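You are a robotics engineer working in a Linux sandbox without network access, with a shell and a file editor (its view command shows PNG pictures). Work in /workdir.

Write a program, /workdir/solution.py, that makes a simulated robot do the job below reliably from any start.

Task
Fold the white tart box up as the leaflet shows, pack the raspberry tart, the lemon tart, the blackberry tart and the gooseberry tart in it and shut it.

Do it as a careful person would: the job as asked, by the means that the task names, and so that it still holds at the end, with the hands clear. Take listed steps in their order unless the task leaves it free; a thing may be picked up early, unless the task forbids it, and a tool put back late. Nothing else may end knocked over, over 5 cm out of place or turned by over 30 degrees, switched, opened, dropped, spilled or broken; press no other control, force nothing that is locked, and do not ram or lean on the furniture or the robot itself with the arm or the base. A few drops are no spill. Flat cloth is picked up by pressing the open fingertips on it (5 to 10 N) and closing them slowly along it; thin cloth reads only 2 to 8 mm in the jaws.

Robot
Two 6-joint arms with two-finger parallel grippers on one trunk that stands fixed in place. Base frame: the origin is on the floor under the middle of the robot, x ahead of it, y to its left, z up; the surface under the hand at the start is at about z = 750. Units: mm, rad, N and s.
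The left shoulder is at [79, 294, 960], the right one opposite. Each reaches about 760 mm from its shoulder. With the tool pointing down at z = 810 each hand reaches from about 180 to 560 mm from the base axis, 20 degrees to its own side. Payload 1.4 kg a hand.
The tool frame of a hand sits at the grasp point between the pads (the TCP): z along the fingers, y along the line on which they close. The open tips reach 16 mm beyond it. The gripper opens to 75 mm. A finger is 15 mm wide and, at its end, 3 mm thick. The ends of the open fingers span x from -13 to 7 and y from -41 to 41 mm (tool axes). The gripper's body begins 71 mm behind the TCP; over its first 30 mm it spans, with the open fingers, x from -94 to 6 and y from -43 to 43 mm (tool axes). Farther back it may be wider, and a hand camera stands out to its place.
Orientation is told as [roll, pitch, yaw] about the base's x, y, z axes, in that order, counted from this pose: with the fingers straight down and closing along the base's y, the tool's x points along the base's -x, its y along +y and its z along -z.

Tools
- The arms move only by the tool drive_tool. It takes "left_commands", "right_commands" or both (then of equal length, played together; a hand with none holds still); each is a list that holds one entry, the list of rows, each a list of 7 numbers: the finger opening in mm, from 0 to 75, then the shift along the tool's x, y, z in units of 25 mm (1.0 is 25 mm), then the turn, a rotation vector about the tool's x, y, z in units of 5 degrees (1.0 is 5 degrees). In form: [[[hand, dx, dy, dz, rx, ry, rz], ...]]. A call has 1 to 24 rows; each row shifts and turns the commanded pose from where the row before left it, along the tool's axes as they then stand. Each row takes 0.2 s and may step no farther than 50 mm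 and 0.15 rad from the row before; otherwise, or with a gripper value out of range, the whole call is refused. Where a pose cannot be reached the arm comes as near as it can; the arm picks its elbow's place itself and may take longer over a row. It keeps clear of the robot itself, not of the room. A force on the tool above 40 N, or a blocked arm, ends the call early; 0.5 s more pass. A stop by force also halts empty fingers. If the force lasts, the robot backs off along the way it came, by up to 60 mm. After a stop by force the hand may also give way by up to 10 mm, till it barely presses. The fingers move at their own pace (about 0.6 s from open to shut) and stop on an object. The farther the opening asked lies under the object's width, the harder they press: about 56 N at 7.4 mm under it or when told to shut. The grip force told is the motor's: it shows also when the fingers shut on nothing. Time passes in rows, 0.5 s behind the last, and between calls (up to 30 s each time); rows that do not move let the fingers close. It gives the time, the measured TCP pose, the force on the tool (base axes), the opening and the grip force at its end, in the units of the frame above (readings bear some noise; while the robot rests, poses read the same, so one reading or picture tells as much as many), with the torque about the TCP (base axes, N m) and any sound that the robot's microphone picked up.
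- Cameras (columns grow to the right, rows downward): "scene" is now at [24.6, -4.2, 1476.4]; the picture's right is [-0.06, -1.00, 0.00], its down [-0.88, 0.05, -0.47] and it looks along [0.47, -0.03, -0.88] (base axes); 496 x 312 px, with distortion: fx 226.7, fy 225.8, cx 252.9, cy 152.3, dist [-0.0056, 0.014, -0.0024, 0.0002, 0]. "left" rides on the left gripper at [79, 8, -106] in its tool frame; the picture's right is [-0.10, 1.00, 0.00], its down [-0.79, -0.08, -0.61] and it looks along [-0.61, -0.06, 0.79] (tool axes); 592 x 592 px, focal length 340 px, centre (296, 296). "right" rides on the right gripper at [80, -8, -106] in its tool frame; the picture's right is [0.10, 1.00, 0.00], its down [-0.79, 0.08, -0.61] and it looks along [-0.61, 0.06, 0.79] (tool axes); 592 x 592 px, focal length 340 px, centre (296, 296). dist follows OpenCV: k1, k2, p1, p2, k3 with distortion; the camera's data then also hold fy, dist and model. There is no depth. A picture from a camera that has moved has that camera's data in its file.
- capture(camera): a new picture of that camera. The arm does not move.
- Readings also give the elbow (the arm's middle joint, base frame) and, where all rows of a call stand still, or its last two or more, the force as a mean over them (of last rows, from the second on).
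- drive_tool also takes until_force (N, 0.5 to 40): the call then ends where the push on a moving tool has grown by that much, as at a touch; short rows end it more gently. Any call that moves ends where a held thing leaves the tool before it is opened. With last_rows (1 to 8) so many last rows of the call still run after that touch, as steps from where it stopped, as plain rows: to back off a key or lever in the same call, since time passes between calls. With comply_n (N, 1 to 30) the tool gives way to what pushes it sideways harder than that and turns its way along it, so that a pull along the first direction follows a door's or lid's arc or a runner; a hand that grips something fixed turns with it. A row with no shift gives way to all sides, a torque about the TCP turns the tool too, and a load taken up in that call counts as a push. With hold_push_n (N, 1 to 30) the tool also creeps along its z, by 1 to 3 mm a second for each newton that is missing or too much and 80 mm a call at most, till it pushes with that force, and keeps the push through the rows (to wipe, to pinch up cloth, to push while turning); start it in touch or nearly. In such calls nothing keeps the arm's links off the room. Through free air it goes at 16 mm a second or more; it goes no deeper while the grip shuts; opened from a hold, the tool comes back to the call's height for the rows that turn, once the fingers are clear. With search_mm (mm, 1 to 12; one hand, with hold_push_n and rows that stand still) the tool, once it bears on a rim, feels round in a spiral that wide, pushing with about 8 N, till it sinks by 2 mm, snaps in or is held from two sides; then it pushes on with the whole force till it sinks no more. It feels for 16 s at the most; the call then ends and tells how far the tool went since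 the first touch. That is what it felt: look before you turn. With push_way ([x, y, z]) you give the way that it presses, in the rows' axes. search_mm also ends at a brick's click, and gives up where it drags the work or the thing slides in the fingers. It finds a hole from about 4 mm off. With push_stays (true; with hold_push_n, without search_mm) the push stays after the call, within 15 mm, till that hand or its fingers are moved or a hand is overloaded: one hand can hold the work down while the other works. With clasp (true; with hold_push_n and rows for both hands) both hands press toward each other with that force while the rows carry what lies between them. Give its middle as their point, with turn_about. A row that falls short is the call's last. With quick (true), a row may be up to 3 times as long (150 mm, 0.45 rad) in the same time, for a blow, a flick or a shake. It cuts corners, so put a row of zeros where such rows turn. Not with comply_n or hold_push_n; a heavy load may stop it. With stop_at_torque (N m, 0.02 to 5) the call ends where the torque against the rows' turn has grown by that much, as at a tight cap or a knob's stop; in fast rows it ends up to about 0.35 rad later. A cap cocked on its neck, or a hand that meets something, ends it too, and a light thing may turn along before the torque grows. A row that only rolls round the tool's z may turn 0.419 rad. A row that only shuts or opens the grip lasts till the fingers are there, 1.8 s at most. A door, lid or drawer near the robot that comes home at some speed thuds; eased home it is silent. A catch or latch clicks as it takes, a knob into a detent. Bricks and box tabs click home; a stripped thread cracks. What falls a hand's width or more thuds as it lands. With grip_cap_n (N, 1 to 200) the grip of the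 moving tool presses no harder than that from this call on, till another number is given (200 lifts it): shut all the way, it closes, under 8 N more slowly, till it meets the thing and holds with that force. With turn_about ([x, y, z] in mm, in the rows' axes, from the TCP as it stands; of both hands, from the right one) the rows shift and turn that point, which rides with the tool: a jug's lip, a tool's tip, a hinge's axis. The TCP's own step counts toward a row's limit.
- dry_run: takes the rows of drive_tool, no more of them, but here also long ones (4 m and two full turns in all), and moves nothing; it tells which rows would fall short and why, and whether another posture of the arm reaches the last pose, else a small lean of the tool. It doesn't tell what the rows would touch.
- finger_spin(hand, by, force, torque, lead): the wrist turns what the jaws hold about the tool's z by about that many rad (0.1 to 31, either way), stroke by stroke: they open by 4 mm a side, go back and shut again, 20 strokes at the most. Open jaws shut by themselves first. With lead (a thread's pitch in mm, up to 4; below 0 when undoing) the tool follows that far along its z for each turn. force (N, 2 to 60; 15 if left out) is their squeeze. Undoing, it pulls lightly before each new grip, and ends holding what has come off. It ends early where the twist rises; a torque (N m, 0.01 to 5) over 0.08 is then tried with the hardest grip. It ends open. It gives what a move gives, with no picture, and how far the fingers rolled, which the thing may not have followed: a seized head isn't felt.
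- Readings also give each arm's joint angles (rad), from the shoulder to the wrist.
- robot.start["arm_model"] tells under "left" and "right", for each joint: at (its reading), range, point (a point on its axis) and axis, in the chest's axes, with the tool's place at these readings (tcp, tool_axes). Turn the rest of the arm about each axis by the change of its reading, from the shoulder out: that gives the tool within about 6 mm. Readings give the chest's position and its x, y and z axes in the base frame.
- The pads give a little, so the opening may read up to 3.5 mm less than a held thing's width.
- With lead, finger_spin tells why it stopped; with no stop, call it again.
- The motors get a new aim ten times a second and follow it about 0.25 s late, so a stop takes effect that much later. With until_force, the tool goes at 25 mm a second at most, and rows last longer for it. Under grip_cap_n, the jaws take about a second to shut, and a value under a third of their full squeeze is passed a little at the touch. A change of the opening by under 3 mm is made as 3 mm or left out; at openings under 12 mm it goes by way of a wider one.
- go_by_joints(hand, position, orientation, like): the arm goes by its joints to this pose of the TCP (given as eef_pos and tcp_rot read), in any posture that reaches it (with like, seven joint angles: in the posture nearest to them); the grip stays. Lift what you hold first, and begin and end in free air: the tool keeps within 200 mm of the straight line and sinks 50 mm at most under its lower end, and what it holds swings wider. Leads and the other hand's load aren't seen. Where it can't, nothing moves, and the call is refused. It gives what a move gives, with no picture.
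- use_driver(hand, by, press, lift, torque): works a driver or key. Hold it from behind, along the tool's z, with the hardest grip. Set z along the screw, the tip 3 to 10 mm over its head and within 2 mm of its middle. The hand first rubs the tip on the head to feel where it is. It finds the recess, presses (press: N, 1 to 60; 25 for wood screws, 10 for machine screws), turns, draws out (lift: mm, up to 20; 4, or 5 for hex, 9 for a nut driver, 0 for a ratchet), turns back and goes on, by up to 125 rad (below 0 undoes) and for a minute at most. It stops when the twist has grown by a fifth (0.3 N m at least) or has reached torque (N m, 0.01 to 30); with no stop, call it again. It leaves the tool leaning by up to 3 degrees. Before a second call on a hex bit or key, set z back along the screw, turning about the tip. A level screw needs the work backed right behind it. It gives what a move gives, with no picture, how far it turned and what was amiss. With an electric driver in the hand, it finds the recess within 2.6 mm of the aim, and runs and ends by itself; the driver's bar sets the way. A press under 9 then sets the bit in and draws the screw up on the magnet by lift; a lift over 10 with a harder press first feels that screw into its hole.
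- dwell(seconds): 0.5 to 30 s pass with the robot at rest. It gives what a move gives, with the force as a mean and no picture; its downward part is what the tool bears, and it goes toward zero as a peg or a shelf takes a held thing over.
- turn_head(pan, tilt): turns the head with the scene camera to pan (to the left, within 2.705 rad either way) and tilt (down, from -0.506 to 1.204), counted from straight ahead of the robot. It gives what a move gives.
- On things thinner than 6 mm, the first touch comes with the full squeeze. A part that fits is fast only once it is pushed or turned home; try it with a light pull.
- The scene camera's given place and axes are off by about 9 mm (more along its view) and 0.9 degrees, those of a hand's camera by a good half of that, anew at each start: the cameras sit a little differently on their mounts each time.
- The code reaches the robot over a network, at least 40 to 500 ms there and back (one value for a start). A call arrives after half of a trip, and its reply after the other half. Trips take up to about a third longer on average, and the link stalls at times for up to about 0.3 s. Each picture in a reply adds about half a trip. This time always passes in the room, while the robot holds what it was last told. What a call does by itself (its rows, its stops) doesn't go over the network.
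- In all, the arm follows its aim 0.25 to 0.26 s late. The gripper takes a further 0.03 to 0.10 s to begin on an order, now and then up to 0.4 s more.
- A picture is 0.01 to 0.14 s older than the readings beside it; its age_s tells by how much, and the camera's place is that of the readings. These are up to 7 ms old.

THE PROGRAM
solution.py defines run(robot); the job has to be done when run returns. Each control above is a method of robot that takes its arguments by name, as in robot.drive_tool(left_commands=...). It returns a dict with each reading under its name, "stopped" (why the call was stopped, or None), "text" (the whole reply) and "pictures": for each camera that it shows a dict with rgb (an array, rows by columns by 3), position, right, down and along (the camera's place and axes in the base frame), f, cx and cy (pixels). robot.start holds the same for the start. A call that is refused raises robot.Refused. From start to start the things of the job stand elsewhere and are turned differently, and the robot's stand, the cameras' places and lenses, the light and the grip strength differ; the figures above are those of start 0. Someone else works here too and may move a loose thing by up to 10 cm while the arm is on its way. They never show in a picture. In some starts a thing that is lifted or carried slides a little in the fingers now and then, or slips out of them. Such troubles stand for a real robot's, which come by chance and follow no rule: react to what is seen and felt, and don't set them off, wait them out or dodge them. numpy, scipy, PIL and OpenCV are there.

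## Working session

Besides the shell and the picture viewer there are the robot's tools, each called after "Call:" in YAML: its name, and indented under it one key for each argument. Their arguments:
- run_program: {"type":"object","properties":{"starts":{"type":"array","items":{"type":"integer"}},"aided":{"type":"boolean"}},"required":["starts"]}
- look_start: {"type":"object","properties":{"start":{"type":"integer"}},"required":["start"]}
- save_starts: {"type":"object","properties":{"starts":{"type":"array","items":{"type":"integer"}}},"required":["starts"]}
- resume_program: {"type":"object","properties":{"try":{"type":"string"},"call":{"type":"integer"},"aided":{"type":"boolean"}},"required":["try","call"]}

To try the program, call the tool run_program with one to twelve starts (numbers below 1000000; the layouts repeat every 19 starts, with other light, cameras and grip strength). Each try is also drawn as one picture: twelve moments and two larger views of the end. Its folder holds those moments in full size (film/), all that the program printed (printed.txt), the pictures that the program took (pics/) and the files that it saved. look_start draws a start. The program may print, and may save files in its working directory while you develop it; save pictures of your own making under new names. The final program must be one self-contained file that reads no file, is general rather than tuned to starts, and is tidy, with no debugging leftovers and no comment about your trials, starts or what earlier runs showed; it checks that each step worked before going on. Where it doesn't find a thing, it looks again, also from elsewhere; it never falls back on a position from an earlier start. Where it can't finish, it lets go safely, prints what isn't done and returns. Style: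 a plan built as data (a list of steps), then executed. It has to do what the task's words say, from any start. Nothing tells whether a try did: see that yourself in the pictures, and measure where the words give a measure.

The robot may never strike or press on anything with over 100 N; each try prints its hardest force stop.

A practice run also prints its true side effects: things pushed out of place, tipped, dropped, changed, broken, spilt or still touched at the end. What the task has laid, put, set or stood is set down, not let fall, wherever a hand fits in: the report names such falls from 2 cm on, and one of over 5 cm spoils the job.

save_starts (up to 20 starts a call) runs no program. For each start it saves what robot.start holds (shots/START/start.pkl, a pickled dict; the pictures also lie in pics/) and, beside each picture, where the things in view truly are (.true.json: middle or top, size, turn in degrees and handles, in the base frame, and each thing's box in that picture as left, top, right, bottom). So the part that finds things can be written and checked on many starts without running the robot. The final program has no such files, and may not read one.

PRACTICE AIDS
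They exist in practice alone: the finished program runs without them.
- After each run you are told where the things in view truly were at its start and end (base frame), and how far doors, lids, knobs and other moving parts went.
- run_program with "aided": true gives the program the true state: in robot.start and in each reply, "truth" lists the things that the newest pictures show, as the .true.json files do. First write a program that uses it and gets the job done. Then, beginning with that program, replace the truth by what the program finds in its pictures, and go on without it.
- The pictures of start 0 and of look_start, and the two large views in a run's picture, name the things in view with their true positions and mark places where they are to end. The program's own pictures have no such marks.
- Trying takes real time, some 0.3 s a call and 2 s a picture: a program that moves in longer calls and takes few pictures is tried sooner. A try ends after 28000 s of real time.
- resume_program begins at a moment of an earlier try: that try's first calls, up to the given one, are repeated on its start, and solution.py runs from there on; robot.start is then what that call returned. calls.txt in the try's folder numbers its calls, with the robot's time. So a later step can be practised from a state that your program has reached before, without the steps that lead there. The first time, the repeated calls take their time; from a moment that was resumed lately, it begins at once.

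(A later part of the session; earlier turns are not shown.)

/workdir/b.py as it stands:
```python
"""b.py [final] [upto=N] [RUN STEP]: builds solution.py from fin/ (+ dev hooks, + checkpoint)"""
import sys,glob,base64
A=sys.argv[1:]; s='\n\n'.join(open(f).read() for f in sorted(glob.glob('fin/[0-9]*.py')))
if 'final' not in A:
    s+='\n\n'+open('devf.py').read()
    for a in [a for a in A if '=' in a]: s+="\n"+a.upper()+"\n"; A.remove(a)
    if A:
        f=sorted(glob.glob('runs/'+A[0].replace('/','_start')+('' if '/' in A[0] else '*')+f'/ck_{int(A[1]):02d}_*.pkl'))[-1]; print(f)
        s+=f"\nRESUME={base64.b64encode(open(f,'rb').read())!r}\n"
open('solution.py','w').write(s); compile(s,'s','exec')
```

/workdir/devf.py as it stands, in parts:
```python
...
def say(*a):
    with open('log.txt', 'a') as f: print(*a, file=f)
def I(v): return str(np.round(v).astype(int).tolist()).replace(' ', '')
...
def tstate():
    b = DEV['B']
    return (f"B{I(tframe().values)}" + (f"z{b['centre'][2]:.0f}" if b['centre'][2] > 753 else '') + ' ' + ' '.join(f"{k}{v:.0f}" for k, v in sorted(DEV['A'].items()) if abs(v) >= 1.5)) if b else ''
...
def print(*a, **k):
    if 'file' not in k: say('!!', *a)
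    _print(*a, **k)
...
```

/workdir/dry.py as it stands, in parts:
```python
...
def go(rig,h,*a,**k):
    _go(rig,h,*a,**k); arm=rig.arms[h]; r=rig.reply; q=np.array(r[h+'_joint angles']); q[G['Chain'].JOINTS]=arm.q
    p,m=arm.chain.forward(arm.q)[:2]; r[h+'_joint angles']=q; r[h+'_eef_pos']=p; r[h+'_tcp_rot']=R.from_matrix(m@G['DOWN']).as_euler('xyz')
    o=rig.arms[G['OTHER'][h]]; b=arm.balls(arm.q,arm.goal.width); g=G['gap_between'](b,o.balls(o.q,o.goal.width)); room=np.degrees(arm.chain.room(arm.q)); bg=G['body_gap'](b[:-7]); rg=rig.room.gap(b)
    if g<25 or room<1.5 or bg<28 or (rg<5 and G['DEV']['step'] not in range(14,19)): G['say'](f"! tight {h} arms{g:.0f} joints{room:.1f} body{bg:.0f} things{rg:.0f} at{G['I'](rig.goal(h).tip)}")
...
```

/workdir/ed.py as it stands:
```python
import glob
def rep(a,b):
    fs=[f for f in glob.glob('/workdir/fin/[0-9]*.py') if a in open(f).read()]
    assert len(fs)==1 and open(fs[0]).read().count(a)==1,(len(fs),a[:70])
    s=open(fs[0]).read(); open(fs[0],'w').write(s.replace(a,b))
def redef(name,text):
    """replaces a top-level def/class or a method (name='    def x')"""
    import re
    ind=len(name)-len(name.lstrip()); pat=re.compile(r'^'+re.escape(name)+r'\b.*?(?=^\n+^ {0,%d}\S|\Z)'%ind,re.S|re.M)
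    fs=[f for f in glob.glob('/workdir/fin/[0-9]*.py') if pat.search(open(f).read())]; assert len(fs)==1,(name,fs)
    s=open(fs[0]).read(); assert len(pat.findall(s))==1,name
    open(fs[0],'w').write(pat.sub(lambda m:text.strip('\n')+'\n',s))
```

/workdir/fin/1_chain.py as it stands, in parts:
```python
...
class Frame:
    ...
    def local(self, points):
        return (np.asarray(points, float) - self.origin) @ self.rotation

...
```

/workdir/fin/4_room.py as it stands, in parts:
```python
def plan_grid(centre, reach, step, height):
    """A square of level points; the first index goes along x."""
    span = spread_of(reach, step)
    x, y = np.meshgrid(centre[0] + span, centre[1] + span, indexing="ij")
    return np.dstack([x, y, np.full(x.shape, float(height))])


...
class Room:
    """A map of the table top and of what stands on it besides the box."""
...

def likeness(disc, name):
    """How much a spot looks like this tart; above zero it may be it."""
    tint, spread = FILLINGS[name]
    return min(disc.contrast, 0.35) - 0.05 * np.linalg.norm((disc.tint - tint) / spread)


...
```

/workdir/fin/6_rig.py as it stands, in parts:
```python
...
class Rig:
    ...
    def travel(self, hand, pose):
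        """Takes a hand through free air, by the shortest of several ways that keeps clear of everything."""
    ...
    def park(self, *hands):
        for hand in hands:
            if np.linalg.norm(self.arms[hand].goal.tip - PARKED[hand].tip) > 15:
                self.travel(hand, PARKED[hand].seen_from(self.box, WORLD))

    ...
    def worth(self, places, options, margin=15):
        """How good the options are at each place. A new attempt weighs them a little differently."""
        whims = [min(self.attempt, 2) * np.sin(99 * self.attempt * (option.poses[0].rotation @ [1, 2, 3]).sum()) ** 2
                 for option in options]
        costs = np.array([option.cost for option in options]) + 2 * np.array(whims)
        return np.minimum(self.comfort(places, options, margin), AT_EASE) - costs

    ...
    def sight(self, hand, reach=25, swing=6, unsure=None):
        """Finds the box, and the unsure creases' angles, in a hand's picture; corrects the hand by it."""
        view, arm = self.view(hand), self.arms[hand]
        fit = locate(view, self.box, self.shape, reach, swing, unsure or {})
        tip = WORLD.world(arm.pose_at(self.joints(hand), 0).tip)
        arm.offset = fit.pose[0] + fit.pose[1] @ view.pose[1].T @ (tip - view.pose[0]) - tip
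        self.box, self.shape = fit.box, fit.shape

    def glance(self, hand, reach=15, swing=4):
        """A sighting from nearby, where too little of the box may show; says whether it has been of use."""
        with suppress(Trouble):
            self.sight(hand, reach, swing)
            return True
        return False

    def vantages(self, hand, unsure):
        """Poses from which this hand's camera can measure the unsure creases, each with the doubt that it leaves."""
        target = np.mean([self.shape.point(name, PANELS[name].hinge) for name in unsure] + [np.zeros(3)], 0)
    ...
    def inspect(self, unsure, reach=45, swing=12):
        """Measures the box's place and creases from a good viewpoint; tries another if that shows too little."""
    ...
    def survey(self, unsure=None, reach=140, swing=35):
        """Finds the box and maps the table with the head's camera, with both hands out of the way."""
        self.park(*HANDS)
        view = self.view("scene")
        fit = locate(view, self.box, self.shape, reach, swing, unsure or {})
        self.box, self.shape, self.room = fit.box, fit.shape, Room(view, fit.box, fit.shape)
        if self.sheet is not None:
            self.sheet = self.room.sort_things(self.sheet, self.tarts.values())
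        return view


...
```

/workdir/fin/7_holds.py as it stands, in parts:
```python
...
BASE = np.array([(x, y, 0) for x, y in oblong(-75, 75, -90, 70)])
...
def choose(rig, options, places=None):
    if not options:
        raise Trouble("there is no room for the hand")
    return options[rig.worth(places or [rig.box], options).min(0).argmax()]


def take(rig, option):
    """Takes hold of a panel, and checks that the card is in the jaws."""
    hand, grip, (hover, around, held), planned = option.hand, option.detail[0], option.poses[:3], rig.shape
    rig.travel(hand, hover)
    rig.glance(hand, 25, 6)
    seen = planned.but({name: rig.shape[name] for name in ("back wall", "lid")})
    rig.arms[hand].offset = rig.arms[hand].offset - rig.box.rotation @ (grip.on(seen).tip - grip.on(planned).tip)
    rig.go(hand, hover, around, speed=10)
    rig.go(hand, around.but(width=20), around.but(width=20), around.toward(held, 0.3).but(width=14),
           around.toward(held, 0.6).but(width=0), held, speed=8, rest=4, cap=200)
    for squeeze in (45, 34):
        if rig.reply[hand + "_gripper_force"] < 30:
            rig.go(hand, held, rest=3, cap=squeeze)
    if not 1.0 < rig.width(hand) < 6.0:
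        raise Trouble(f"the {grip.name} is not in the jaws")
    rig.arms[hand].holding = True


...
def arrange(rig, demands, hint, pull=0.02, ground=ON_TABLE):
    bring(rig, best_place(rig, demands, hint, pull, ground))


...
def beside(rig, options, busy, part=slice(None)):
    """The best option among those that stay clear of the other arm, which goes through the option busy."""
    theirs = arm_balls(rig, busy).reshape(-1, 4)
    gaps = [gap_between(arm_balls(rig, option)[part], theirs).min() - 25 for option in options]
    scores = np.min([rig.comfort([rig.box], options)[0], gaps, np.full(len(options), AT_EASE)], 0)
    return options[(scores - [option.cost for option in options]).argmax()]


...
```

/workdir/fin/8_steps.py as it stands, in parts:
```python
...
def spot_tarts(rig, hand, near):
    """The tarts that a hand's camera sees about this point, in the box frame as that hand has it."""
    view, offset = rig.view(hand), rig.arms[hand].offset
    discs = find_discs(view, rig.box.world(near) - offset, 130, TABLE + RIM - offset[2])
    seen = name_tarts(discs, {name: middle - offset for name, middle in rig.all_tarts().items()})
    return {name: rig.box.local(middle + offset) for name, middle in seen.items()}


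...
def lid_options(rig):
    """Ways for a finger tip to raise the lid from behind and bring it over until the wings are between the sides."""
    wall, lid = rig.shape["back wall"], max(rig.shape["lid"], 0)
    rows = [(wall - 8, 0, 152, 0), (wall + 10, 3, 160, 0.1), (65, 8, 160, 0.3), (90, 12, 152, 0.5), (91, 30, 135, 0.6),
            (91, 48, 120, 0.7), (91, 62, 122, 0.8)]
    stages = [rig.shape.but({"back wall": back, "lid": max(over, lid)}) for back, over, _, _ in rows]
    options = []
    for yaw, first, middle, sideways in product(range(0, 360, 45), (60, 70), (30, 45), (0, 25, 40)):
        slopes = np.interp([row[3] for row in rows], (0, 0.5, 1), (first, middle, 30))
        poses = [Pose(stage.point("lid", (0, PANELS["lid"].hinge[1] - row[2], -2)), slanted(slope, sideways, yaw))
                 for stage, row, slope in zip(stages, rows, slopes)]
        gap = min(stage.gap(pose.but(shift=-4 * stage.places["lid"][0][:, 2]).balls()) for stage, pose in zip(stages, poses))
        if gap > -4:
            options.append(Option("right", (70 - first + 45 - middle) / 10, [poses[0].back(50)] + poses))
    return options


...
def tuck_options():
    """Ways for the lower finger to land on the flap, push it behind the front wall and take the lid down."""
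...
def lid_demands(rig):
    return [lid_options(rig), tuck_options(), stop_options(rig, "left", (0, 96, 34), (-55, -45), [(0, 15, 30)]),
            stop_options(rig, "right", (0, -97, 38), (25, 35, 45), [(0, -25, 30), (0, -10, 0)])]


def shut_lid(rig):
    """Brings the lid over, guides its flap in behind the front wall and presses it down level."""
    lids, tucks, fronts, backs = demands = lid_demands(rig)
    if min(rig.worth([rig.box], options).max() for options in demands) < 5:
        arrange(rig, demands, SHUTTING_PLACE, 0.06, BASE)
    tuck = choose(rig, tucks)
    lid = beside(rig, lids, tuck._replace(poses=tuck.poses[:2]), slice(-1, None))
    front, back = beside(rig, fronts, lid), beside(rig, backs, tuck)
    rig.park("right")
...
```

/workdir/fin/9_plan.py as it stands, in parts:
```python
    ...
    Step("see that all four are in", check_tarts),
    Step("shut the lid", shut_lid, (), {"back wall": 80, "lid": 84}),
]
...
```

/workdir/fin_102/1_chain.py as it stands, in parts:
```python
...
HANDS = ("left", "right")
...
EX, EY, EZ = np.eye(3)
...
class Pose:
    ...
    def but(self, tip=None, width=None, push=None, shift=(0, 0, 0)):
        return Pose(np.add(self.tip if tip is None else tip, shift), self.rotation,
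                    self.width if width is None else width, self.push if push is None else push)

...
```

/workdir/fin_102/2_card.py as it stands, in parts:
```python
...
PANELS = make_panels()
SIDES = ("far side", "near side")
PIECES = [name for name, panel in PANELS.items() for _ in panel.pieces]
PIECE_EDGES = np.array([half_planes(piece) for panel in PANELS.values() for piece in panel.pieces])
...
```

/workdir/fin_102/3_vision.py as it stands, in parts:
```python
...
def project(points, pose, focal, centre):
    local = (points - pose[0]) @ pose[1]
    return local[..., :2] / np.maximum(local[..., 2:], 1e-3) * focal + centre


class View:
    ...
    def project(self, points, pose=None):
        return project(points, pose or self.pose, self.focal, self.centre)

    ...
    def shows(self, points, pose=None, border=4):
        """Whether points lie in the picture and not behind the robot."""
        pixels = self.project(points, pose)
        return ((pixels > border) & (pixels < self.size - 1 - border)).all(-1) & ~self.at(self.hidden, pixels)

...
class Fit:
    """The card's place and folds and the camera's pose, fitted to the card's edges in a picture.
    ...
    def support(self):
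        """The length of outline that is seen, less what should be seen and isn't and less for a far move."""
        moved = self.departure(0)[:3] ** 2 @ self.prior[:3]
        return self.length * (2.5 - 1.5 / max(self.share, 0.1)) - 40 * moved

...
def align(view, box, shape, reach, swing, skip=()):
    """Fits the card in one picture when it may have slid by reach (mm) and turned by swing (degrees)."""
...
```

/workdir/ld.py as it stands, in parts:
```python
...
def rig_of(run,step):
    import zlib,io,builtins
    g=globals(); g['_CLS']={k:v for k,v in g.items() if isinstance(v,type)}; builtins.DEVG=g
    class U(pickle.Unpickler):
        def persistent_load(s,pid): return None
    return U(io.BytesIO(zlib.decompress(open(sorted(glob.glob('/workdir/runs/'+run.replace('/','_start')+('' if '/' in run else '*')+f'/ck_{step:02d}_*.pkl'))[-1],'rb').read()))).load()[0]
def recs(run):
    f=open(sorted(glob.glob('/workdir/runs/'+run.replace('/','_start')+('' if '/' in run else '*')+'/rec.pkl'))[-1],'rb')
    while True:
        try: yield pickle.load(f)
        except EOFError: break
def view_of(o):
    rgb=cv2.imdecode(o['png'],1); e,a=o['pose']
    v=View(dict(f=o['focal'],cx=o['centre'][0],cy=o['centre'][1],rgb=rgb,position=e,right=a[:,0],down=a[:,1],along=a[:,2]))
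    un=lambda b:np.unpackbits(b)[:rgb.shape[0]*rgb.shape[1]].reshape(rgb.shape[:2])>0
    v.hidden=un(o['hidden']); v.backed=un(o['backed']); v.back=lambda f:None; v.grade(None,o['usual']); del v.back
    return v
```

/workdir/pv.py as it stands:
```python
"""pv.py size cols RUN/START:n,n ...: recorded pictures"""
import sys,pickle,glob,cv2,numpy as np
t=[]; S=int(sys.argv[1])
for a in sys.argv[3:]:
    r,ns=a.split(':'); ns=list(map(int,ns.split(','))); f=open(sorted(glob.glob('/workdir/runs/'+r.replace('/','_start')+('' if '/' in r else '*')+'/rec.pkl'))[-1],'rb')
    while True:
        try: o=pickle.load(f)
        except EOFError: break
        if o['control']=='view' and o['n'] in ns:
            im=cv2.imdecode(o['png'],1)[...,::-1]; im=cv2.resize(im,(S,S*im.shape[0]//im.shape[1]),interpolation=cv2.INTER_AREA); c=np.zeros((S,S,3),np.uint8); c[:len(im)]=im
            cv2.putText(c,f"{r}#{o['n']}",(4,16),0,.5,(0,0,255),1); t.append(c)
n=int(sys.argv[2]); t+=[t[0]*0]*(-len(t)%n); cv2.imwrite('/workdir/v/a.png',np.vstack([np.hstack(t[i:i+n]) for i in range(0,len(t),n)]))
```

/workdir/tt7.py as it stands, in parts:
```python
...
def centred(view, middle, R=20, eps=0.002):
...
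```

```bash
cd /workdir; python3 - <<'E'
from ed import *
rep('''def likeness(disc, name):''','''def centred(view, middle):
    """The middle of a tart's top near this point, from the round edges of its filling and its rim."""
    points = plan_grid(middle, 54, 1.0, middle[2])
    columns, rows = np.moveaxis(view.project(points).astype(np.float32), -1, 0)
    image = cv2.GaussianBlur(np.log(cv2.remap(view.rgb, columns, rows, cv2.INTER_LINEAR) + np.float32(25)), (0, 0), 0.7)
    slopes = np.gradient(image, axis=0) + 1j * np.gradient(image, axis=1)
    edges = (slopes ** 2).sum(2) / ((np.abs(slopes) ** 2).sum(2) + 0.004) * view.shows(points)
    offsets = plan_grid((0, 0), 28, 1.0, 0) @ [1, 1j, 0]
    rings = np.exp(-2j * np.angle(offsets)) * np.interp(abs(offsets), (18.5, 20.7, 22.5, 24, 26, 28), (0, 1, 0, 0, 0.7, 0))
    roundness = (cv2.filter2D(edges.real, -1, rings.real) - cv2.filter2D(edges.imag, -1, rings.imag))[28:-28, 28:-28]
    return points[28:-28, 28:-28][np.unravel_index(roundness.argmax(), roundness.shape)]


def likeness(disc, name):''')
rep("return {name: rig.box.local(middle + offset) for name, middle in seen.items()}","return {name: rig.box.local(centred(view, middle) + offset) for name, middle in seen.items()}")
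redef('    def glance','''    def glance(self, hand, reach=15, swing=4):
        """A sighting from nearby, where too little may show to trust its angles; gives the shape seen, if any."""
        known = self.shape
        with suppress(Trouble):
            self.sight(hand, reach, swing)
            seen, self.shape = self.shape, known
            return seen
        return None
''')
rep('''    rig.glance(hand, 25, 6)
    seen = planned.but({name: rig.shape[name] for name in ("back wall", "lid")})
''','''    glimpse = rig.glance(hand, 25, 6) or planned
    seen = planned.but({name: glimpse[name] for name in HINGES})
''')
rep('''SIDES = ("far side", "near side")
''','''SIDES, HINGES = ("far side", "near side"), ("back wall", "lid")
''')
rep('''        self.box, self.shape, self.room = fit.box, fit.shape, Room(view, fit.box, fit.shape)
''','''        self.box, self.room = fit.box, Room(view, fit.box, fit.shape)
        self.shape = self.shape.but({name: fit.shape[name] for name in unsure or ()})
''')
rep('''    stages = [rig.shape.but({"back wall": back, "lid": max(over, lid)}) for back, over, _, _ in rows]
''','''    stages = [rig.shape.but({"back wall": np.clip(back, wall - 8, 91), "lid": max(over, lid)}) for back, over, _, _ in rows]
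''')
redef('def shut_lid','''
def see_lid(rig):
    """Finds how the lid stands: roughly with the head's camera, then from nearby."""
    rig.park(*HANDS)
    view, loose = rig.view("scene"), min(rig.shape["flap"], 58)
    states = [(20, 0, loose), (35, 0, loose), (35, 25, loose), (50, 45, loose), (70, 45, loose), (86, 50, loose),
              (86, 72, loose), (87, 80, 100), (88, 92, 92)]
    guesses = [rig.shape.but(dict(zip((*HINGES, "flap"), state))) for state in states]
    fit = max((align(view, rig.box, guess, 70, 20) for guess in guesses), key=Fit.support)
    rig.box, rig.shape = fit.box, fit.shape
    rig.inspect({name: (rig.shape[name] - 20, min(rig.shape[name] + 20, 96)) for name in HINGES})


def lower_lid(rig):
    """Brings the lid over with one hand while the other keeps the box from sliding, and guides the flap in."""
    lids, tucks, fronts, backs = lid_demands(rig)
    tuck = choose(rig, tucks)
    lid = beside(rig, lids, tuck._replace(poses=tuck.poses[:2]), slice(-1, None))
    front, back = beside(rig, fronts, lid), beside(rig, backs, tuck)
    rig.park("right")
    rig.travel("left", front.poses[0])
    rig.glance("left")
    rig.go("left", *front.poses, speed=6)
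    rig.travel("right", lid.poses[0])
    rig.go("right", lid.poses[1], speed=10)
    rig.go("right", *lid.poses[2:5], speed=8, spin=4)
    rig.go("right", *lid.poses[5:], speed=8, spin=4)
    rig.shape = rig.shape.but({"back wall": 90, "lid": max(62, rig.shape["lid"])})
    rig.go("left", front.poses[-1].but(shift=(0, 45, 20)))
    rig.travel("left", tuck.poses[0])
    rig.go("left", tuck.poses[1], speed=8, rest=2)
    rig.shape = rig.shape.but({"lid": 75})
    rig.go("right", lid.poses[-1].but(shift=(0, -30, 30)))
    rig.travel("right", back.poses[0])
    rig.go("right", *back.poses[1:], speed=8)
    for pose in tuck.poses[2:5]:
        rig.go("left", pose.but(push=-3 * EY), speed=4, rest=2)
    rig.go("left", tuck.poses[5], speed=6, rest=2)
    rig.go("right", *back.poses[::-1], speed=8)
    rig.go("left", tuck.poses[6], speed=6)
    rig.shape = rig.shape.but({"back wall": 87, "lid": 84, "flap": 100})


def press_lid(rig):
    """Presses the lid down level with a finger tip."""
    above = choose(rig, tuck_options()).poses[-1].but(tip=(0, 62, 95), width=0)
    level = above.but(tip=(0, 62, 52))
    rig.travel("left", above)
    rig.go("left", level, speed=5, rest=2)
    rig.go("left", level.but(push=-3 * EZ), rest=6)
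    rig.go("left", level.but(shift=13 * EZ), speed=5)
    rig.go("left", above.but(tip=(0, 90, 130)))
    rig.shape = rig.shape.but({"lid": 92, "flap": 92})


def shut_lid(rig):
    """Shuts the lid from wherever it stands, and looks whether it has stayed shut."""
    see_lid(rig)
    demands = lid_demands(rig)
    if min(rig.worth([rig.box], options).max() for options in demands) < 5 and rig.shape["lid"] < 50:
        arrange(rig, demands, SHUTTING_PLACE, 0.06, BASE)
    if rig.shape["flap"] < 80:
        lower_lid(rig)
    press_lid(rig)
    see_lid(rig)
''')
rep('{"back wall": 80, "lid": 84}','{"back wall": 80, "lid": 84, "flap": 80}')
E
cat >> devf.py <<'E'
_see_lid = see_lid
def see_lid(rig):
    _see_lid(rig); say('* see_lid', I([rig.shape[k] for k in (*HINGES, 'flap')]), tstate())
E
python3 - <<'E'
import os; os.chdir('/workdir')
from ld import *
rig=rig_of('103',19)
for o in recs('103'):
    if o['control']=='view' and o['camera']=='scene' and o['n']>440:
        v=view_of(o); loose=54
        states = [(20, 0, loose), (35, 0, loose), (35, 25, loose), (50, 45, loose), (70, 45, loose), (86, 50, loose),(86, 72, loose), (87, 80, 100), (88, 92, 92)]
        t=time.time(); print(o['n'],o['A']['BW'],[round(align(v,rig.box,rig.shape.but(dict(zip((*HINGES,'flap'),s))),70,20).support()) for s in states],time.time()-t)
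E
F=19 W=135 python3 dry.py 103 19 2>&1 | cut -c1-170 | head -40
```

```text
451 33.4 [2007, 1890, 1504, 1043, 1243, 364, 591, 379, 944] 1.596771478652954
== 19 shut the lid #478 t1241
!! CRASH tep):
           ~~~~~~~~~^^^^^^^^^^^
  File "/tmp/dry15968/s.py", line 2356, in carry_out
    return _carry_out(rig, step)
  File "/tmp/dry15968/s.py", line 2240, in carry_out
    step.action(rig, *step.arguments)
    ~~~~~~~~~~~^^^^^^^^^^^^^^^^^^^^^^
  File "/tmp/dry15968/s.py", line 2174, in shut_lid
    see_lid(rig)
    ~~~~~~~^^^^^
  File "/tmp/dry15968/s.py", line 2384, in see_lid
    _see_lid(rig); say('* see_lid', I([rig.shape[k] for k in (*HINGES, 'flap')]), tstate())
    ~~~~~~~~^^^^^
  File "/tmp/dry15968/s.py", line 2121, in see_lid
    view, loose = rig.view("scene"), min(rig.shape["flap"], 58)
                  ~~~~~~~~^^^^^^^^^
  File "/tmp/dry15968/s.py", line 2308, in view
    v = _view(self, camera); DEV['view'] = v
  File "/tmp/dry15968/s.py", line 1159, in view
    view = View(self.reply["pictures"][camera])
                ~~~~~~~~~~^^^^^^^^^^^^
KeyError: 'pictures'

== end #480 t1246
 cpu 0
```

```bash
cd /workdir; python3 - <<'E'
from ed import *
rep("states = [(20, 0, loose), (35, 0, loose), (35, 25, loose),","states = [(30, 0, loose), (35, 25, loose),")
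E
cat dry.py
```

```text
"""dry.py RUN STEP [upto]: plays the plan from a checkpoint on an ideal robot with ideal sight (planner check)"""
import sys,os,glob,pickle,base64,time,numpy as np,types
from scipy.spatial.transform import Rotation as R
run,step=sys.argv[1],int(sys.argv[2]); ck=None if run[0]=='L' else sorted(glob.glob('/workdir/runs/'+run.replace('/','_start')+('' if '/' in run else '*')+f'/ck_{step:02d}_*.pkl'))[-1]
src='\n\n'.join(open(f).read() for f in sorted(glob.glob('/workdir/fin/[0-9]*.py')))+'\n\n'+open('/workdir/devf.py').read()
d=f'/tmp/dry{os.getpid()}'; os.makedirs(d); os.chdir(d); open('s.py','w').write(src)
G={'__name__':'sol'}; exec(compile(src,d+'/s.py','exec'),G); G['RESUME']=ck and base64.b64encode(open(ck,'rb').read()); G['UPTO']=int(sys.argv[3]) if len(sys.argv)>3 else 99
G['checkpoint']=lambda *a:None; G['dump']=lambda o:None; G['tstate']=lambda:''; G['_print']=lambda *a,**k:print(*a,**k) if 'file' in k else None
import re
def bad(l):
    if l.startswith('=='): S['step']=l.split()[1]; return False
    m=re.search(r'comfort(-?\d+) cost(-?\d+)',l); g=re.search(r'gap(-?\d+)',l); w=re.search(r'worth\[(.*)\] space(-?\d+)',l)
    b=l[0]=='!' or l[0]==' ' or (m and (int(m[1])<7 or int(m[2])>11)) or (g and int(g[1])<31) or (w and (min(map(int,w[1].split(',')))<5 or int(w[2])<8))
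    if b: print(S['step'],re.sub(r' [zx]\[.*?\]| hint\(.*?\)','',l.strip())[:110])
    return False
S={}; Rig=G['_Rig']
def call(rig,control,**k):
    S['rig']=rig; r=rig.reply=dict(rig.reply); r['text']=''; r['stopped']=None; G['DEV']['n']+=1; r['t']+=0.8+k.get('seconds',0)
    rig.clicks=2
    for h in G['HANDS']:
        for row in k.get(h+'_commands',[[]])[0]:
            assert np.linalg.norm(row[1:4])*25<=50 and np.linalg.norm(row[4:])*np.radians(5)<=.15,row
            r['t']+=.2; r[h+'_width']=max(row[0],45 if rig.arms[h].cap==2.5 else 2.5 if rig.arms[h].cap>30 else 65); r[h+'_gripper_force']=53
_go=G['_go']
def go(rig,h,*a,**k):
    _go(rig,h,*a,**k); arm=rig.arms[h]; r=rig.reply; q=np.array(r[h+'_joint angles']); q[G['Chain'].JOINTS]=arm.q
    p,m=arm.chain.forward(arm.q)[:2]; r[h+'_joint angles']=q; r[h+'_eef_pos']=p; r[h+'_tcp_rot']=R.from_matrix(m@G['DOWN']).as_euler('xyz')
    o=rig.arms[G['OTHER'][h]]; b=arm.balls(arm.q,arm.goal.width); g=G['gap_between'](b,o.balls(o.q,o.goal.width)); room=np.degrees(arm.chain.room(arm.q)); bg=G['body_gap'](b[:-7]); rg=rig.room.gap(b)
    if g<25 or room<1.5 or bg<28 or (rg<5 and G['DEV']['step'] not in range(14,19)): G['say'](f"! tight {h} arms{g:.0f} joints{room:.1f} body{bg:.0f} things{rg:.0f} at{G['I'](rig.goal(h).tip)}")
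G['_go']=go; Rig.call=call
Rig.sight=lambda *a,**k:None
def survey(rig,*a,**k): rig.park(*G['HANDS'])
Rig.survey=survey
G['find_tarts']=lambda rig,v:None
G['spot_tarts']=lambda rig,h,near:{k:rig.box.local(p) for k,p in rig.all_tarts().items()}
G['FIRST']=int(os.environ['F']) if 'F' in os.environ else None
start={}
if not ck:
    import json
    n=run[1:]; start=pickle.load(open(f'/workdir/shots/{n}/start.pkl','rb')); T={t['name']:t for cam in ('right','left','scene') for t in json.load(open(f'/workdir/shots/{n}/pics/000_{cam}.true.json'))['things']}
    def setup(rig):
        b=T['white tart box']; rig.box=G['Frame'](*b['centre'][:2],b['yaw']%360-180); G['dump']=lambda o:None
        for h in G['HANDS']: rig.view(h)
        v=rig.view('scene'); room=rig.room=G['Room'](v,rig.box,rig.shape); sh=T['small baking sheet']; rig.sheet=np.array(sh['centre'],float)
        room.things|=np.abs(G['Frame'](*sh['centre'][:2],sh['yaw']).local(room.GROUND)[...,:2]).max(-1)<88; room.bare&=~room.things; room.sort_things(rig.sheet,[])
        rig.tarts={k:np.array(T[k+' tart']['centre'],float) for k in G['FILLINGS'] if k+' tart' in T}; rig.park(*G['HANDS'])
    G['PLAN0'][:2]=[G['Step']('setup',setup),G['Step']('nothing',lambda r:None)]
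t=time.time(); G['run'](types.SimpleNamespace(start=start)); 
print(''.join(l[:int(os.environ.get('W',150))].rstrip()+'\n' for l in open('log.txt') if not l.startswith(' #') and (not os.environ.get('Q') or bad(l))),'cpu',round(time.time()-t)); os.system(f'rm -r {d}')
```

```bash
cd /workdir; sed -i "s/^G\['find_tarts'\]=.*/&\nG['see_lid']=lambda rig:rig.inspect({})/" dry.py; F=19 W=135 python3 dry.py 103 19 2>&1 | cut -c1-170 | head -20; python3 b.py first=12 tries=3 095/14 13
```

```text
== 19 shut the lid #478 t1241
* choose left comfort58 cost0 z[0,-42,-91] x[-100,0,0] at[0,60,115]
* beside right comfort31 cost0 z[64,45,-62] x[-54,84,5] at[0,16,109] gap34
* beside left comfort41 cost0 z[0,-82,-57] x[0,57,-82] at[0,96,34] gap91
* beside right comfort57 cost0 z[0,42,-91] x[0,-91,-42] at[0,-97,38] gap80
* choose left comfort58 cost0 z[0,-42,-91] x[-100,0,0] at[0,60,115]
!! The box is folded, packed and shut.
== end #510 t1335
 cpu 1
runs/095_start14/ck_13_353.pkl
```

Call:
resume_program:
  try: "095_start14"
  call: 353
  aided: true

```text
start 14: the program ran to its end; ended at 1368 s after 171 calls; force stops 1, the hardest at 46 N; side effects: tart box lid is still touched; picture: runs/104_start14/film.png
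truly, at the start (base frame, mm): white tart box middle [350.0, -206.0, 751.0], turned 161.0 degrees; raspberry tart middle [378.0, 179.0, 763.0], turned -114.0 degrees; white tart box inside top [349.0, -208.0, 753.0], turned 161.0 degrees; lemon tart middle [343.0, 100.0, 763.0], turned -114.0 degrees; blackberry tart middle [456.0, 145.0, 763.0], turned -114.0 degrees; gooseberry tart middle [422.0, 66.0, 763.0], turned -114.0 degrees; small baking sheet middle [400.0, 123.0, 755.0], turned -114.0 degrees; white tart box right front ear middle [284.0, -59.0, 751.0], turned to -0.0 degrees (shut 90.0, open 0.0); white tart box right side middle [245.0, -170.0, 751.0], turned to 0.0 degrees (shut 90.0, open 0.0); white tart box front wall middle [388.0, -96.0, 751.0], turned to -0.0 degrees (shut 90.0, open 0.0); white tart box wall top middle [397.0, -70.0, 751.0], turned to -0.0 degrees (shut 90.0, open 0.0); white tart box inner wall middle [406.0, -44.0, 751.0], turned to 0.0 degrees (shut 90.0, open 0.0); white tart box right back ear middle [207.0, -279.0, 751.0], turned to 0.0 degrees (shut 90.0, open 0.0); white tart box left front ear middle [493.0, -131.0, 751.0], turned to -0.0 degrees (shut 90.0, open 0.0); white tart box left side middle [455.0, -242.0, 751.0], turned to 0.0 degrees (shut 90.0, open 0.0); white tart box back wall middle [312.0, -316.0, 751.0], turned to -0.0 degrees (shut 90.0, open 0.0)
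truly, at the end (base frame, mm): white tart box middle [296.0, -94.0, 751.0], turned -177.0 degrees; raspberry tart middle [329.0, -124.0, 762.0], turned -142.0 degrees; lemon tart middle [264.0, -125.0, 762.0], turned -112.0 degrees; white tart box lid flap middle [291.0, 3.0, 843.0], turned to 17.0 degrees (shut 90.0, open 0.0); white tart box back wall middle [300.0, -185.0, 776.0], turned to 90.5 degrees (shut 90.0, open 0.0); white tart box wall top middle [291.0, -5.0, 801.0], turned to 81.6 degrees (shut 90.0, open 0.0); white tart box right back ear middle [241.0, -185.0, 775.0], turned to 90.0 degrees (shut 90.0, open 0.0); white tart box front wall middle [291.0, -2.0, 776.0], turned to 89.5 degrees (shut 90.0, open 0.0); white tart box left back ear middle [358.0, -179.0, 775.0], turned to 90.0 degrees (shut 90.0, open 0.0); white tart box lid middle [296.0, -101.0, 822.0], turned to 75.0 degrees (shut 90.0, open 0.0); white tart box right lid wing middle [213.0, -97.0, 804.0], turned to 89.4 degrees (shut 90.0, open 0.0); white tart box right side middle [210.0, -98.0, 776.0], turned to 91.0 degrees (shut 90.0, open 0.0); white tart box left lid wing middle [377.0, -89.0, 804.0], turned to 89.8 degrees (shut 90.0, open 0.0); white tart box left side middle [381.0, -89.0, 776.0], turned to 91.4 degrees (shut 90.0, open 0.0); small baking sheet middle [400.0, 123.0, 755.0], turned -114.0 degrees; tart box leaflet middle [723.0, -143.0, 883.0], turned -75.0 degrees
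truly, parts that move: white tart box right front ear turns from 90 (shut) to 0 (open) degrees: -0 at the start, -0 to 92 on the way, 89.6 at the end; white tart box right side turns from 90 (shut) to 0 (open) degrees: 0 at the start, 0 to 91.5 on the way, 91 at the end; white tart box front wall turns from 90 (shut) to 0 (open) degrees: -0 at the start, -0 to 90.6 on the way, 89.5 at the end; white tart box wall top turns from 90 (shut) to 0 (open) degrees: -0 at the start, -0 to 103.9 on the way, 81.6 at the end; white tart box inner wall turns from 90 (shut) to 0 (open) degrees: 0 at the start, 0 to 111.5 on the way, 97.4 at the end; white tart box right back ear turns from 90 (shut) to 0 (open) degrees: 0 at the start, 0 to 101.5 on the way, 90 at the end; white tart box left front ear turns from 90 (shut) to 0 (open) degrees: -0 at the start, -0 to 92 on the way, 89.6 at the end; white tart box left side turns from 90 (shut) to 0 (open) degrees: 0 at the start, 0 to 91.6 on the way, 91.4 at the end
set the box ready: the right arm is in the robot's own way
pack the gooseberry tart: the gooseberry tart is not in its place
shut the lid: stopped in row 7 (right hand): the force on the tool passed its limit at 46 N (the readings are from after the stop); the commanded pose is now the measured one
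```

```bash
cd /workdir; ./L 104 '^ #' 120 | cut -c1-200
```

```text
--- 104_start14
== 12 fold the flap in #353 t956 B[404,-149,-85] BW32 FBe87 FFe90 FL46 FS91 FW90 FWg89 IW98 LID11 NBe87 NFe90 NS91 NW89 WT82
* best_place [409,-157,-86]->[410,-130,0] hint(410, -130, 0) worth[20] space62 
* choose right comfort47 cost0 near side al0 lean0 f-1 
= #355 hand r25 share0.98 len388 moved[3,-1,-1] err[4,-7,0] cam[0,0,0]
= #362 hand r40 share0.98 len380 moved[4,7,-1] err[6,-9,-1] cam[0,0,-1] BW=40/33
* choose right comfort41 cost0 flap al0 lean12 f1 
= #364 hand r25 share0.98 len1252 moved[-1,7,0] err[5,-3,-1] cam[0,0,2]
= #373 hand r45 share0.98 len1712 moved[4,-1,0] err[5,-6,-1] cam[0,0,1] FL=56/53
== 13 set the box ready #373 t1006 B[412,-112,0] BW33 FBe87 FFe90 FL53 FS91 FW90 FWg90 IW98 LID11 NBe87 NFe90 NS91 NW88 WT82
= #375 scene r140 share0.96 len1952 moved[5,-5,0] err[10,-11,-1] cam[0,0,2]
* find_tarts r[6,-8] l[5,-7] b[6,-10] g[4,-6] sheet[427,131] 
* best_place [422,-123,-1]->[305,-80,0] hint(410, -130, 0) worth[19,20,19,20,19,20,19,20] space15 7s
* choose right comfort23 cost0 far side al0 lean0 f1 
= #378 hand r25 share1.00 len660 moved[-2,6,0] err[8,-5,-1] cam[0,0,2]
!#383  right hand out of reach, approached as far as the arm can: row 1 (row 1: the arm can't take that pose from this posture; short by 0.0 mm and 0.052 rad)
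!! set the box ready: the right arm is in the robot's own way
= #388 scene r140 share0.95 len1816 moved[-5,-8,0] err[10,-10,0] cam[0,0,2]
= #390 hand r20 share1.00 len1660 moved[-3,8,0] err[6,-2,-1] cam[0,-1,6]
= #392 scene r140 share0.92 len1688 moved[5,-12,0] err[12,-13,-1] cam[0,0,2]
* find_tarts r[6,-8] l[5,-7] b[6,-10] g[4,-6] sheet[427,132] 
* best_place [302,-91,-1]->[302,-91,-1] hint(410, -130, 0) worth[18,19,19,19,17,18,18,19] space10 
== 14 pack the raspberry tart #392 t1052 B[290,-78,0] BW33 FBe88 FFe90 FL53 FS92 FW90 FWg90 IW98 LID11 NBe87 NFe90 NS91 NW88 WT82
= #393 scene r140 share0.93 len1724 moved[0,0,0] err[11,-13,-1] cam[0,0,2]
* find_tarts r[6,-8] l[5,-7] b[6,-10] g[4,-6] sheet[426,132] 
= #395 hand r45 share0.98 len1208 moved[-4,6,0] err[7,-7,0] cam[0,0,3]
* best_route left comfort4 cost2 z[0,0,-100] x[97,26,0] at[37,-35,12] 
* spot_tarts r[90,262]/[88,257,13] l[55,185]/[53,178,13] b[166,227]/[166,223,13] g[132,150]/[132,144,13] 
* spot_tarts r[91,263]/[88,257,13] l[56,187]/[53,178,13] b[167,229]/[166,223,13] g[134,151]/[132,144,13] 
= #409 hand r15 share0.99 len780 moved[-2,5,-1] err[5,-2,-1] cam[0,-1,4]
* spot_tarts r[33,-35]/[32,-33,12] 
== 15 pack the lemon tart #415 t1104 B[290,-78,0] BW33 FBe88 FFe90 FL53 FS92 FW90 FWg90 IW97 LID11 NBe87 NFe90 NS91 NW88 WT82
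= #418 scene r140 share0.93 len1764 moved[7,-9,1] err[12,-12,0] cam[0,0,2]
* find_tarts r[6,-5] l[5,-8] b[5,-10] g[4,-6] sheet[427,132] 
= #420 hand r45 share0.98 len1204 moved[-5,3,0] err[7,-9,0] cam[0,0,2]
* best_route left comfort16 cost0 z[0,0,-100] x[-87,-50,0] at[-37,-38,12] 
* spot_tarts l[53,184]/[53,179,13] b[165,227]/[167,223,13] g[125,150]/[132,144,13] 
* spot_tarts l[53,184]/[53,179,13] b[165,226]/[167,223,13] g[128,149]/[132,144,13] 
= #432 hand r15 share0.97 len620 moved[-2,8,-1] err[5,-1,-1] cam[0,-1,1]
* spot_tarts r[32,-35]/[32,-33,12] l[-33,-33]/[-33,-31,12] 
== 16 pack the blackberry tart #438 t1156 B[290,-78,0] BW33 FBe88 FFe90 FL53 FS92 FW90 FWg90 IW97 LID11 NBe87 NFe90 NS91 NW88 WT82
= #441 scene r140 share0.94 len1808 moved[7,-10,1] err[12,-11,-1] cam[0,0,2]
* find_tarts r[6,-5] l[5,-3] b[6,-10] g[4,-6] sheet[419,128] 
= #443 hand r45 share0.98 len1188 moved[-5,2,0] err[8,-9,0] cam[0,0,2]
* best_route left comfort4 cost2 z[0,0,-100] x[71,71,0] at[36,34,12] 
* spot_tarts b[166,233]/[166,223,13] g[131,157]/[132,144,13] 
* spot_tarts b[166,234]/[166,223,13] g[132,160]/[132,144,13] 
= #455 hand r15 share0.98 len756 moved[1,3,-1] err[9,-6,-1] cam[0,0,5]
* spot_tarts r[29,-34]/[32,-33,12] l[-38,-32]/[-33,-31,12] b[30,29]/[32,30,12] 
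== 17 pack the gooseberry tart #461 t1208 B[290,-78,0] BW33 FBe88 FFe90 FL53 FS92 FW90 FWg90 IW97 LID11 NBe87 NFe90 NS91 NW88 WT82
= #464 scene r140 share0.94 len1788 moved[4,-5,0] err[13,-11,-1] cam[0,0,2]
* find_tarts r[6,-5] l[5,-3] b[7,-8] g[4,-6] sheet[422,129] 
= #466 hand r45 share0.97 len1200 moved[-6,2,0] err[7,-9,0] cam[0,0,2]
* best_route left comfort29 cost1 z[0,0,-100] x[-71,71,0] at[-38,34,12] 
* spot_tarts b[32,44]/[32,30,12] g[129,152]/[132,144,13] 
* spot_tarts b[48,130]/[32,30,12] g[128,153]/[132,144,13] 
= #478 hand r15 share0.88 len424 moved[0,3,-1] err[8,-6,-1] cam[0,0,4]
* spot_tarts r[31,-34]/[32,-33,12] l[-35,-31]/[-33,-31,12] b[30,31]/[32,30,12] g[-112,-4]/[-34,27,12] 
!! pack the gooseberry tart: the gooseberry tart is not in its place
= #490 scene r140 share0.93 len1784 moved[5,-5,0] err[12,-11,-1] cam[0,0,2]
= #492 hand r20 share0.98 len1184 moved[-4,1,0] err[8,-9,0] cam[0,0,2]
= #494 scene r140 share0.94 len1788 moved[4,-1,0] err[12,-10,-1] cam[0,0,2]
* find_tarts r[6,-5] l[5,-3] b[7,-8] g[2,-3] sheet[423,127] 
= #496 hand r45 share0.95 len1188 moved[-4,1,0] err[8,-9,0] cam[0,0,2]
* best_route right comfort29 cost1 z[0,0,-100] x[-71,71,0] at[-38,34,12] 
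* spot_tarts r[26,-27]/[32,-33,12] l[-38,-23]/[-33,-31,12] b[27,35]/[32,30,12] g[-36,32]/[-34,27,12] 
== 18 see that all four are in #498 t1296 B[290,-78,0] BW33 FBe88 FFe90 FL53 FS92 FW90 FWg90 IW97 LID11 NBe87 NFe90 NS91 NW88 WT82
= #500 hand r45 share0.99 len912 moved[0,1,0] err[7,-8,0] cam[0,0,-1]
* choose left comfort21 cost0 z[0,0,-100] x[-87,-50,0] at[-3,-1,142] 
* spot_tarts r[29,-27]/[32,-33,12] l[-35,-23]/[-33,-31,12] b[30,35]/[32,30,12] g[-34,34]/[-34,27,12] 
== 19 shut the lid #504 t1310 B[290,-78,0] BW33 FBe88 FFe90 FL53 FS92 FW90 FWg90 IW97 LID11 NBe87 NFe90 NS91 NW88 WT82
= #508 hand r45 share0.97 len1300 moved[-5,7,-2] err[6,2,-1] cam[0,0,4] BW=38/33 LID=5/11
* see_lid [38,5,52] B[290,-78,0] BW33 FBe88 FFe90 FL53 FS92 FW90 FWg90 IW97 LID11 NBe87 NFe90 NS91 NW88 WT82
* choose left comfort62 cost0 z[0,-42,-91] x[-100,0,0] at[0,60,115] 
* beside right comfort8 cost0 z[42,53,-73] x[-64,75,17] at[0,16,109] gap34 
* beside left comfort26 cost1 z[0,-71,-71] x[0,71,-71] at[0,96,34] gap75 
* beside right comfort71 cost0 z[0,42,-91] x[0,-91,-42] at[0,-97,38] gap80 
= #511 hand r15 share1.00 len560 moved[2,-7,0] err[8,-5,-1] cam[0,1,1] FS=98/92 BW=27/33 LID=5/11
! travel gap right 5
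!#523 stopped in row 7 (right hand): the force on the tool passed its limit at 46 N (the readings are from after the
!! shut the lid: stopped in row 7 (right hand): the force on the tool passed its limit at 46 N (the readings are from after the stop); the commanded pose is now the measu
!! CRASH 
== end #524 t1368 B[296,-94,3] BW90 FBe90 FFe90 FL17 FS92 FW90 FWg90 IW97 LID75 NBe90 NFe90 NS91 NW89 WT82
```

View /workdir/runs/104_start14/film.png

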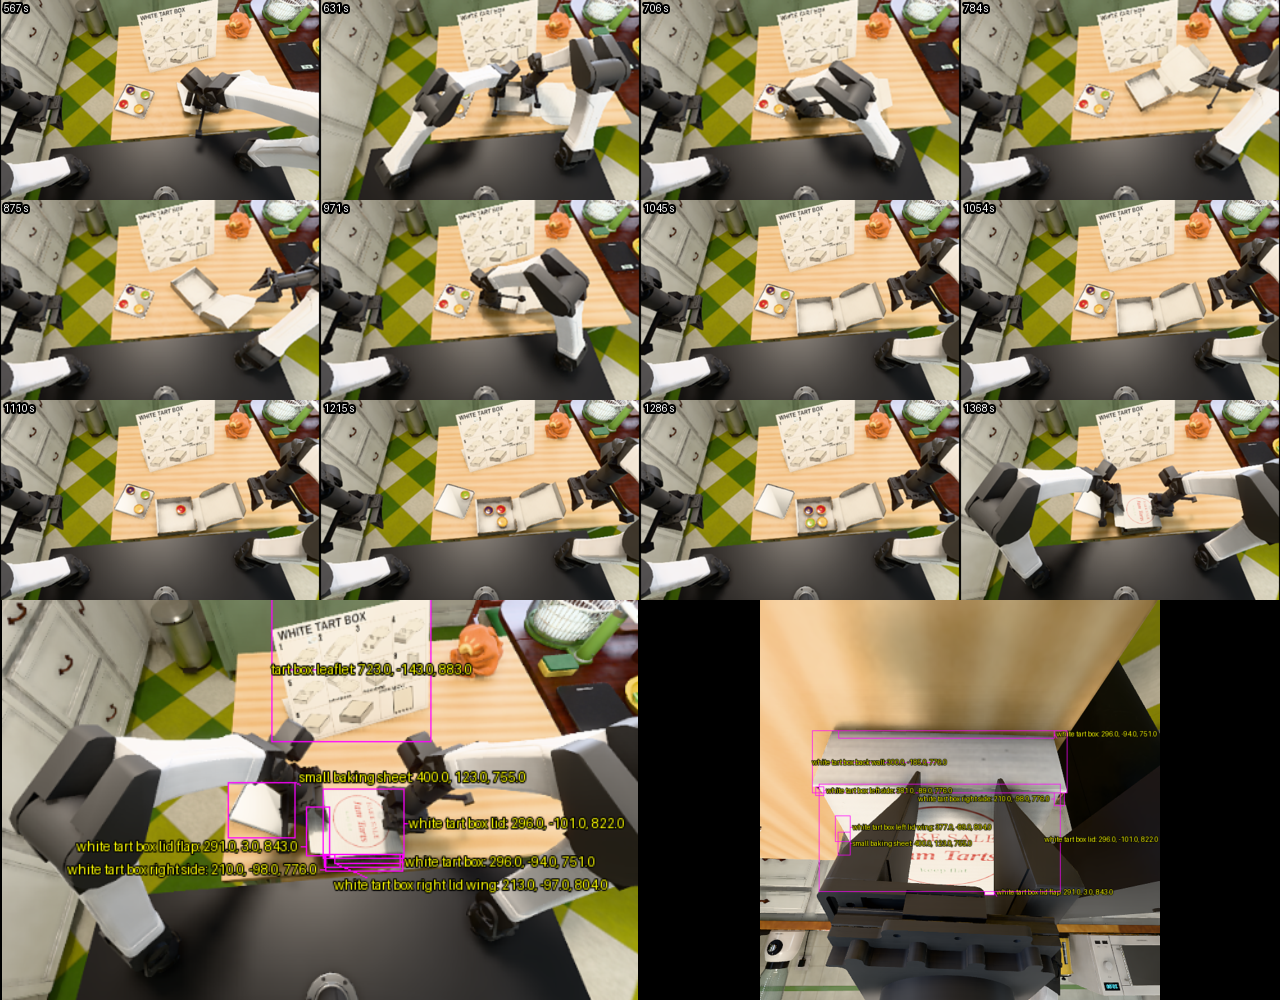

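```bash
cd /workdir; ./N 104 510 524 | cut -c1-200; echo; ./N 104 379 385 | cut -c1-150; ./N 104 478 489 | cut -c1-120; python3 pv.py 400 3 104:484,508,511; sed -n 1,75p fin/1_chain*
```

```text
#510 l g[0,111,64] e[-4,2,-3] w49 G0 F[0,1,1] B[290,-78,0] BW33 FBe88 FFe90 FL53 FS92 FW90 FWg90 IW97 LID11 NBe87 NFe90 NS91 NW88 WT82
= #511 hand r15 share1.00 len560 moved[2,-7,0] err[8,-5,-1] cam[0,1,1] FS=98/92 BW=27/33 LID=5/11
#512 l g[0,96,34] e[0,3,-1] w49 G0 F[-3,4,4]
! travel gap right 5
#513 r g[-21,-304,124] e[-1,-1,-2] w0 G41 F[-1,2,2]
#514 r g[0,-262,109] e[-2,-1,2] w0 G41 F[0,-3,-4]
#516 r g[0,-64,200] e[0,-1,2] w0 G41 F[1,-1,0] LID23
#517 r g[0,16,109] e[1,-6,-2] w0 G40 F[-1,-5,2] B[296,-85,3] BW84 FL-12 LID70 NW89
#518 l g[0,141,54] e[5,1,0] w49 G0 F[3,-2,-2] FL6 LID63
#519 l g[0,75,160] e[2,-1,0] w44 G0 F[-3,3,0] BW90
#520 l g[0,75,87] e[-2,4,-2] w44 G0 F[-1,0,3] B[295,-94,3] BW86 FL17 LID80
#521 r g[0,-14,139] e[3,-2,4] w0 G41 F[0,1,-2]
#522 r g[0,-122,68] e[0,0,0] w50 G0 F[-2,0,1] FBe90 NBe89
!#523 stopped in row 7 (right hand): the force on the tool passed its limit at 46 N (the readings are from after the
#524 r g[-6,-113,49] e[0,0,0] w50 G0 F[1,-1,1] B[296,-94,3] BW90 LID75 NBe90
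!! shut the lid: stopped in row 7 (right hand): the force on the tool passed its limit at 46 N (the readings are from after the stop); the commanded p
!! CRASH
== end #524 t1368

#379 r g[83,0,28] e[-4,3,0] w55 G0 F[-2,-2,2] B[412,-112,0] BW33 FBe87 FFe90 FL53 FS91 FW90 FWg90 IW98 LID11 NBe87 NFe90 NS91 NW88 WT82
#380 r g[86,0,28] e[-1,4,0] w2 G53 F[-8,-4,0] B[412,-111,0]
#381 r g[-29,37,28] e[5,6,0] w2 G52 F[5,3,1] B[305,-75,0]
#382 r g[84,0,28] e[-6,4,0] w2 G53 F[5,4,4] B[290,-78,0] FBe88 FS92
!#383 right hand out of reach, approached as far as the arm can: row 1 (row 1: the arm can't take that pose from this posture; short by 0.0 mm and 0.0
#384 r g[78,4,29] e[0,0,0] w14 G0 F[1,0,0]
!! set the box ready: the right arm is in the robot's own way
#385 r g[78,4,29] e[0,0,0] w59 G0 F[1,0,0]
= #478 hand r15 share0.88 len424 moved[0,3,-1] err[8,-6,-1] cam[0,0,4]
#479 l g[-38,34,42] e[-1,-3,-1] w46 G3 F[-1,0,2] B[290,-78,0] BW33 FBe88 FFe90 FL53 FS92 FW90 FWg90 IW97 LID11 NBe87 NFe
#480 l g[-38,34,20] e[-3,-1,-1] w46 G2 F[-2,2,2]
#481 l g[-38,34,12] e[-2,-1,1] w46 G2 F[0,-1,6]
#482 l g[-38,34,12] e[-1,-1,-2] w61 G0 F[-4,5,2]
#483 l g[-38,34,94] e[-1,0,-2] w61 G0 F[0,0,-2]
* spot_tarts r[31,-34]/[32,-33,12] l[-35,-31]/[-33,-31,12] b[30,31]/[32,30,12] g[-112,-4]/[-34,27,12]
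!! pack the gooseberry tart: the gooseberry tart is not in its place
#485 r g[-62,-317,180] e[0,1,0] w74 G0 F[-1,0,0]
#486 r g[-62,-317,250] e[3,-2,0] w74 G0 F[-2,3,-2]
#488 l g[-75,483,180] e[3,-2,0] w74 G0 F[3,1,2]
#489 r g[-62,-317,180] e[2,-1,1] w74 G0 F[1,-1,2]
"""Folds the tart box as its leaflet shows, packs the four tarts in it and shuts the lid. Units: mm, N, s."""
import re
from collections import namedtuple
from contextlib import suppress
from copy import copy
from itertools import product

import cv2
import numpy as np
from scipy.ndimage import distance_transform_edt, map_coordinates
from scipy.optimize import least_squares, linear_sum_assignment
from scipy.spatial.transform import Rotation

HANDS = ("left", "right")
OTHER = {"left": "right", "right": "left"}
TABLE = 750.0
CARD = 3.0
DOWN = np.diag([-1.0, 1.0, -1.0])
TIP = np.array([1.0, 0.0, 16.0])
CAMERA = np.array([79.0, 0.0, -122.0])
EX, EY, EZ = np.eye(3)


class Trouble(Exception):
    """Something has not gone as it should."""


# ---------------------------------------------------------------- poses and kinematics


def turn(vector):
    """The rotation matrix of a rotation vector."""
    x, y, z = vector
    angle = np.sqrt(x * x + y * y + z * z)
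    if angle < 1e-9:
        return np.eye(3)
    k = np.array([[0, -z, y], [z, 0, -x], [-y, x, 0]]) / angle
    return np.eye(3) + np.sin(angle) * k + (1 - np.cos(angle)) * k @ k


def about(axis, degrees):
    return turn(np.asarray(axis, float) * np.radians(degrees))


def rotvec(matrix):
    return Rotation.from_matrix(matrix).as_rotvec()


def orthonormal(matrix):
    u, _, vt = np.linalg.svd(matrix)
    return u @ vt


def sin(degrees):
    return np.sin(np.radians(degrees))


def cos(degrees):
    return np.cos(np.radians(degrees))


def attitude(yaw, lean=0.0):
    """A hand that points down. At yaw 0 it closes along Y with its camera at -X; lean lowers the camera's side."""
    return about(EZ, yaw) @ about(EY, -lean) @ DOWN


def hand_balls(width):
    """The hand as balls (x, y, z, radius) in the tool frame."""
    finger = [(1, 1, 12, 4), (-3, 2, 0, 7), (-1, 4, -16, 7), (-16, 4, -14, 8), (-2, 6, -34, 9), (-22, 7, -32, 10),
              (-38, 7, -36, 9), (-3, 10, -54, 10), (-28, 10, -54, 12), (-56, 10, -54, 11), (-84, 10, -60, 11)]
    balls = [(x, side * (y + width / 2), z, radius) for x, y, z, radius in finger for side in (-1, 1)]
    balls += [(x, y, -80, 17) for x in (-10, -44, -78) for y in (-28, 0, 28)]
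    balls += [(-44, 0, z, 31) for z in (-112, -140, -168)] + [(15, 0, -122, 9), (45, 0, -120, 9), (79, 0, -112, 21)]
    return np.array(balls, float)
```

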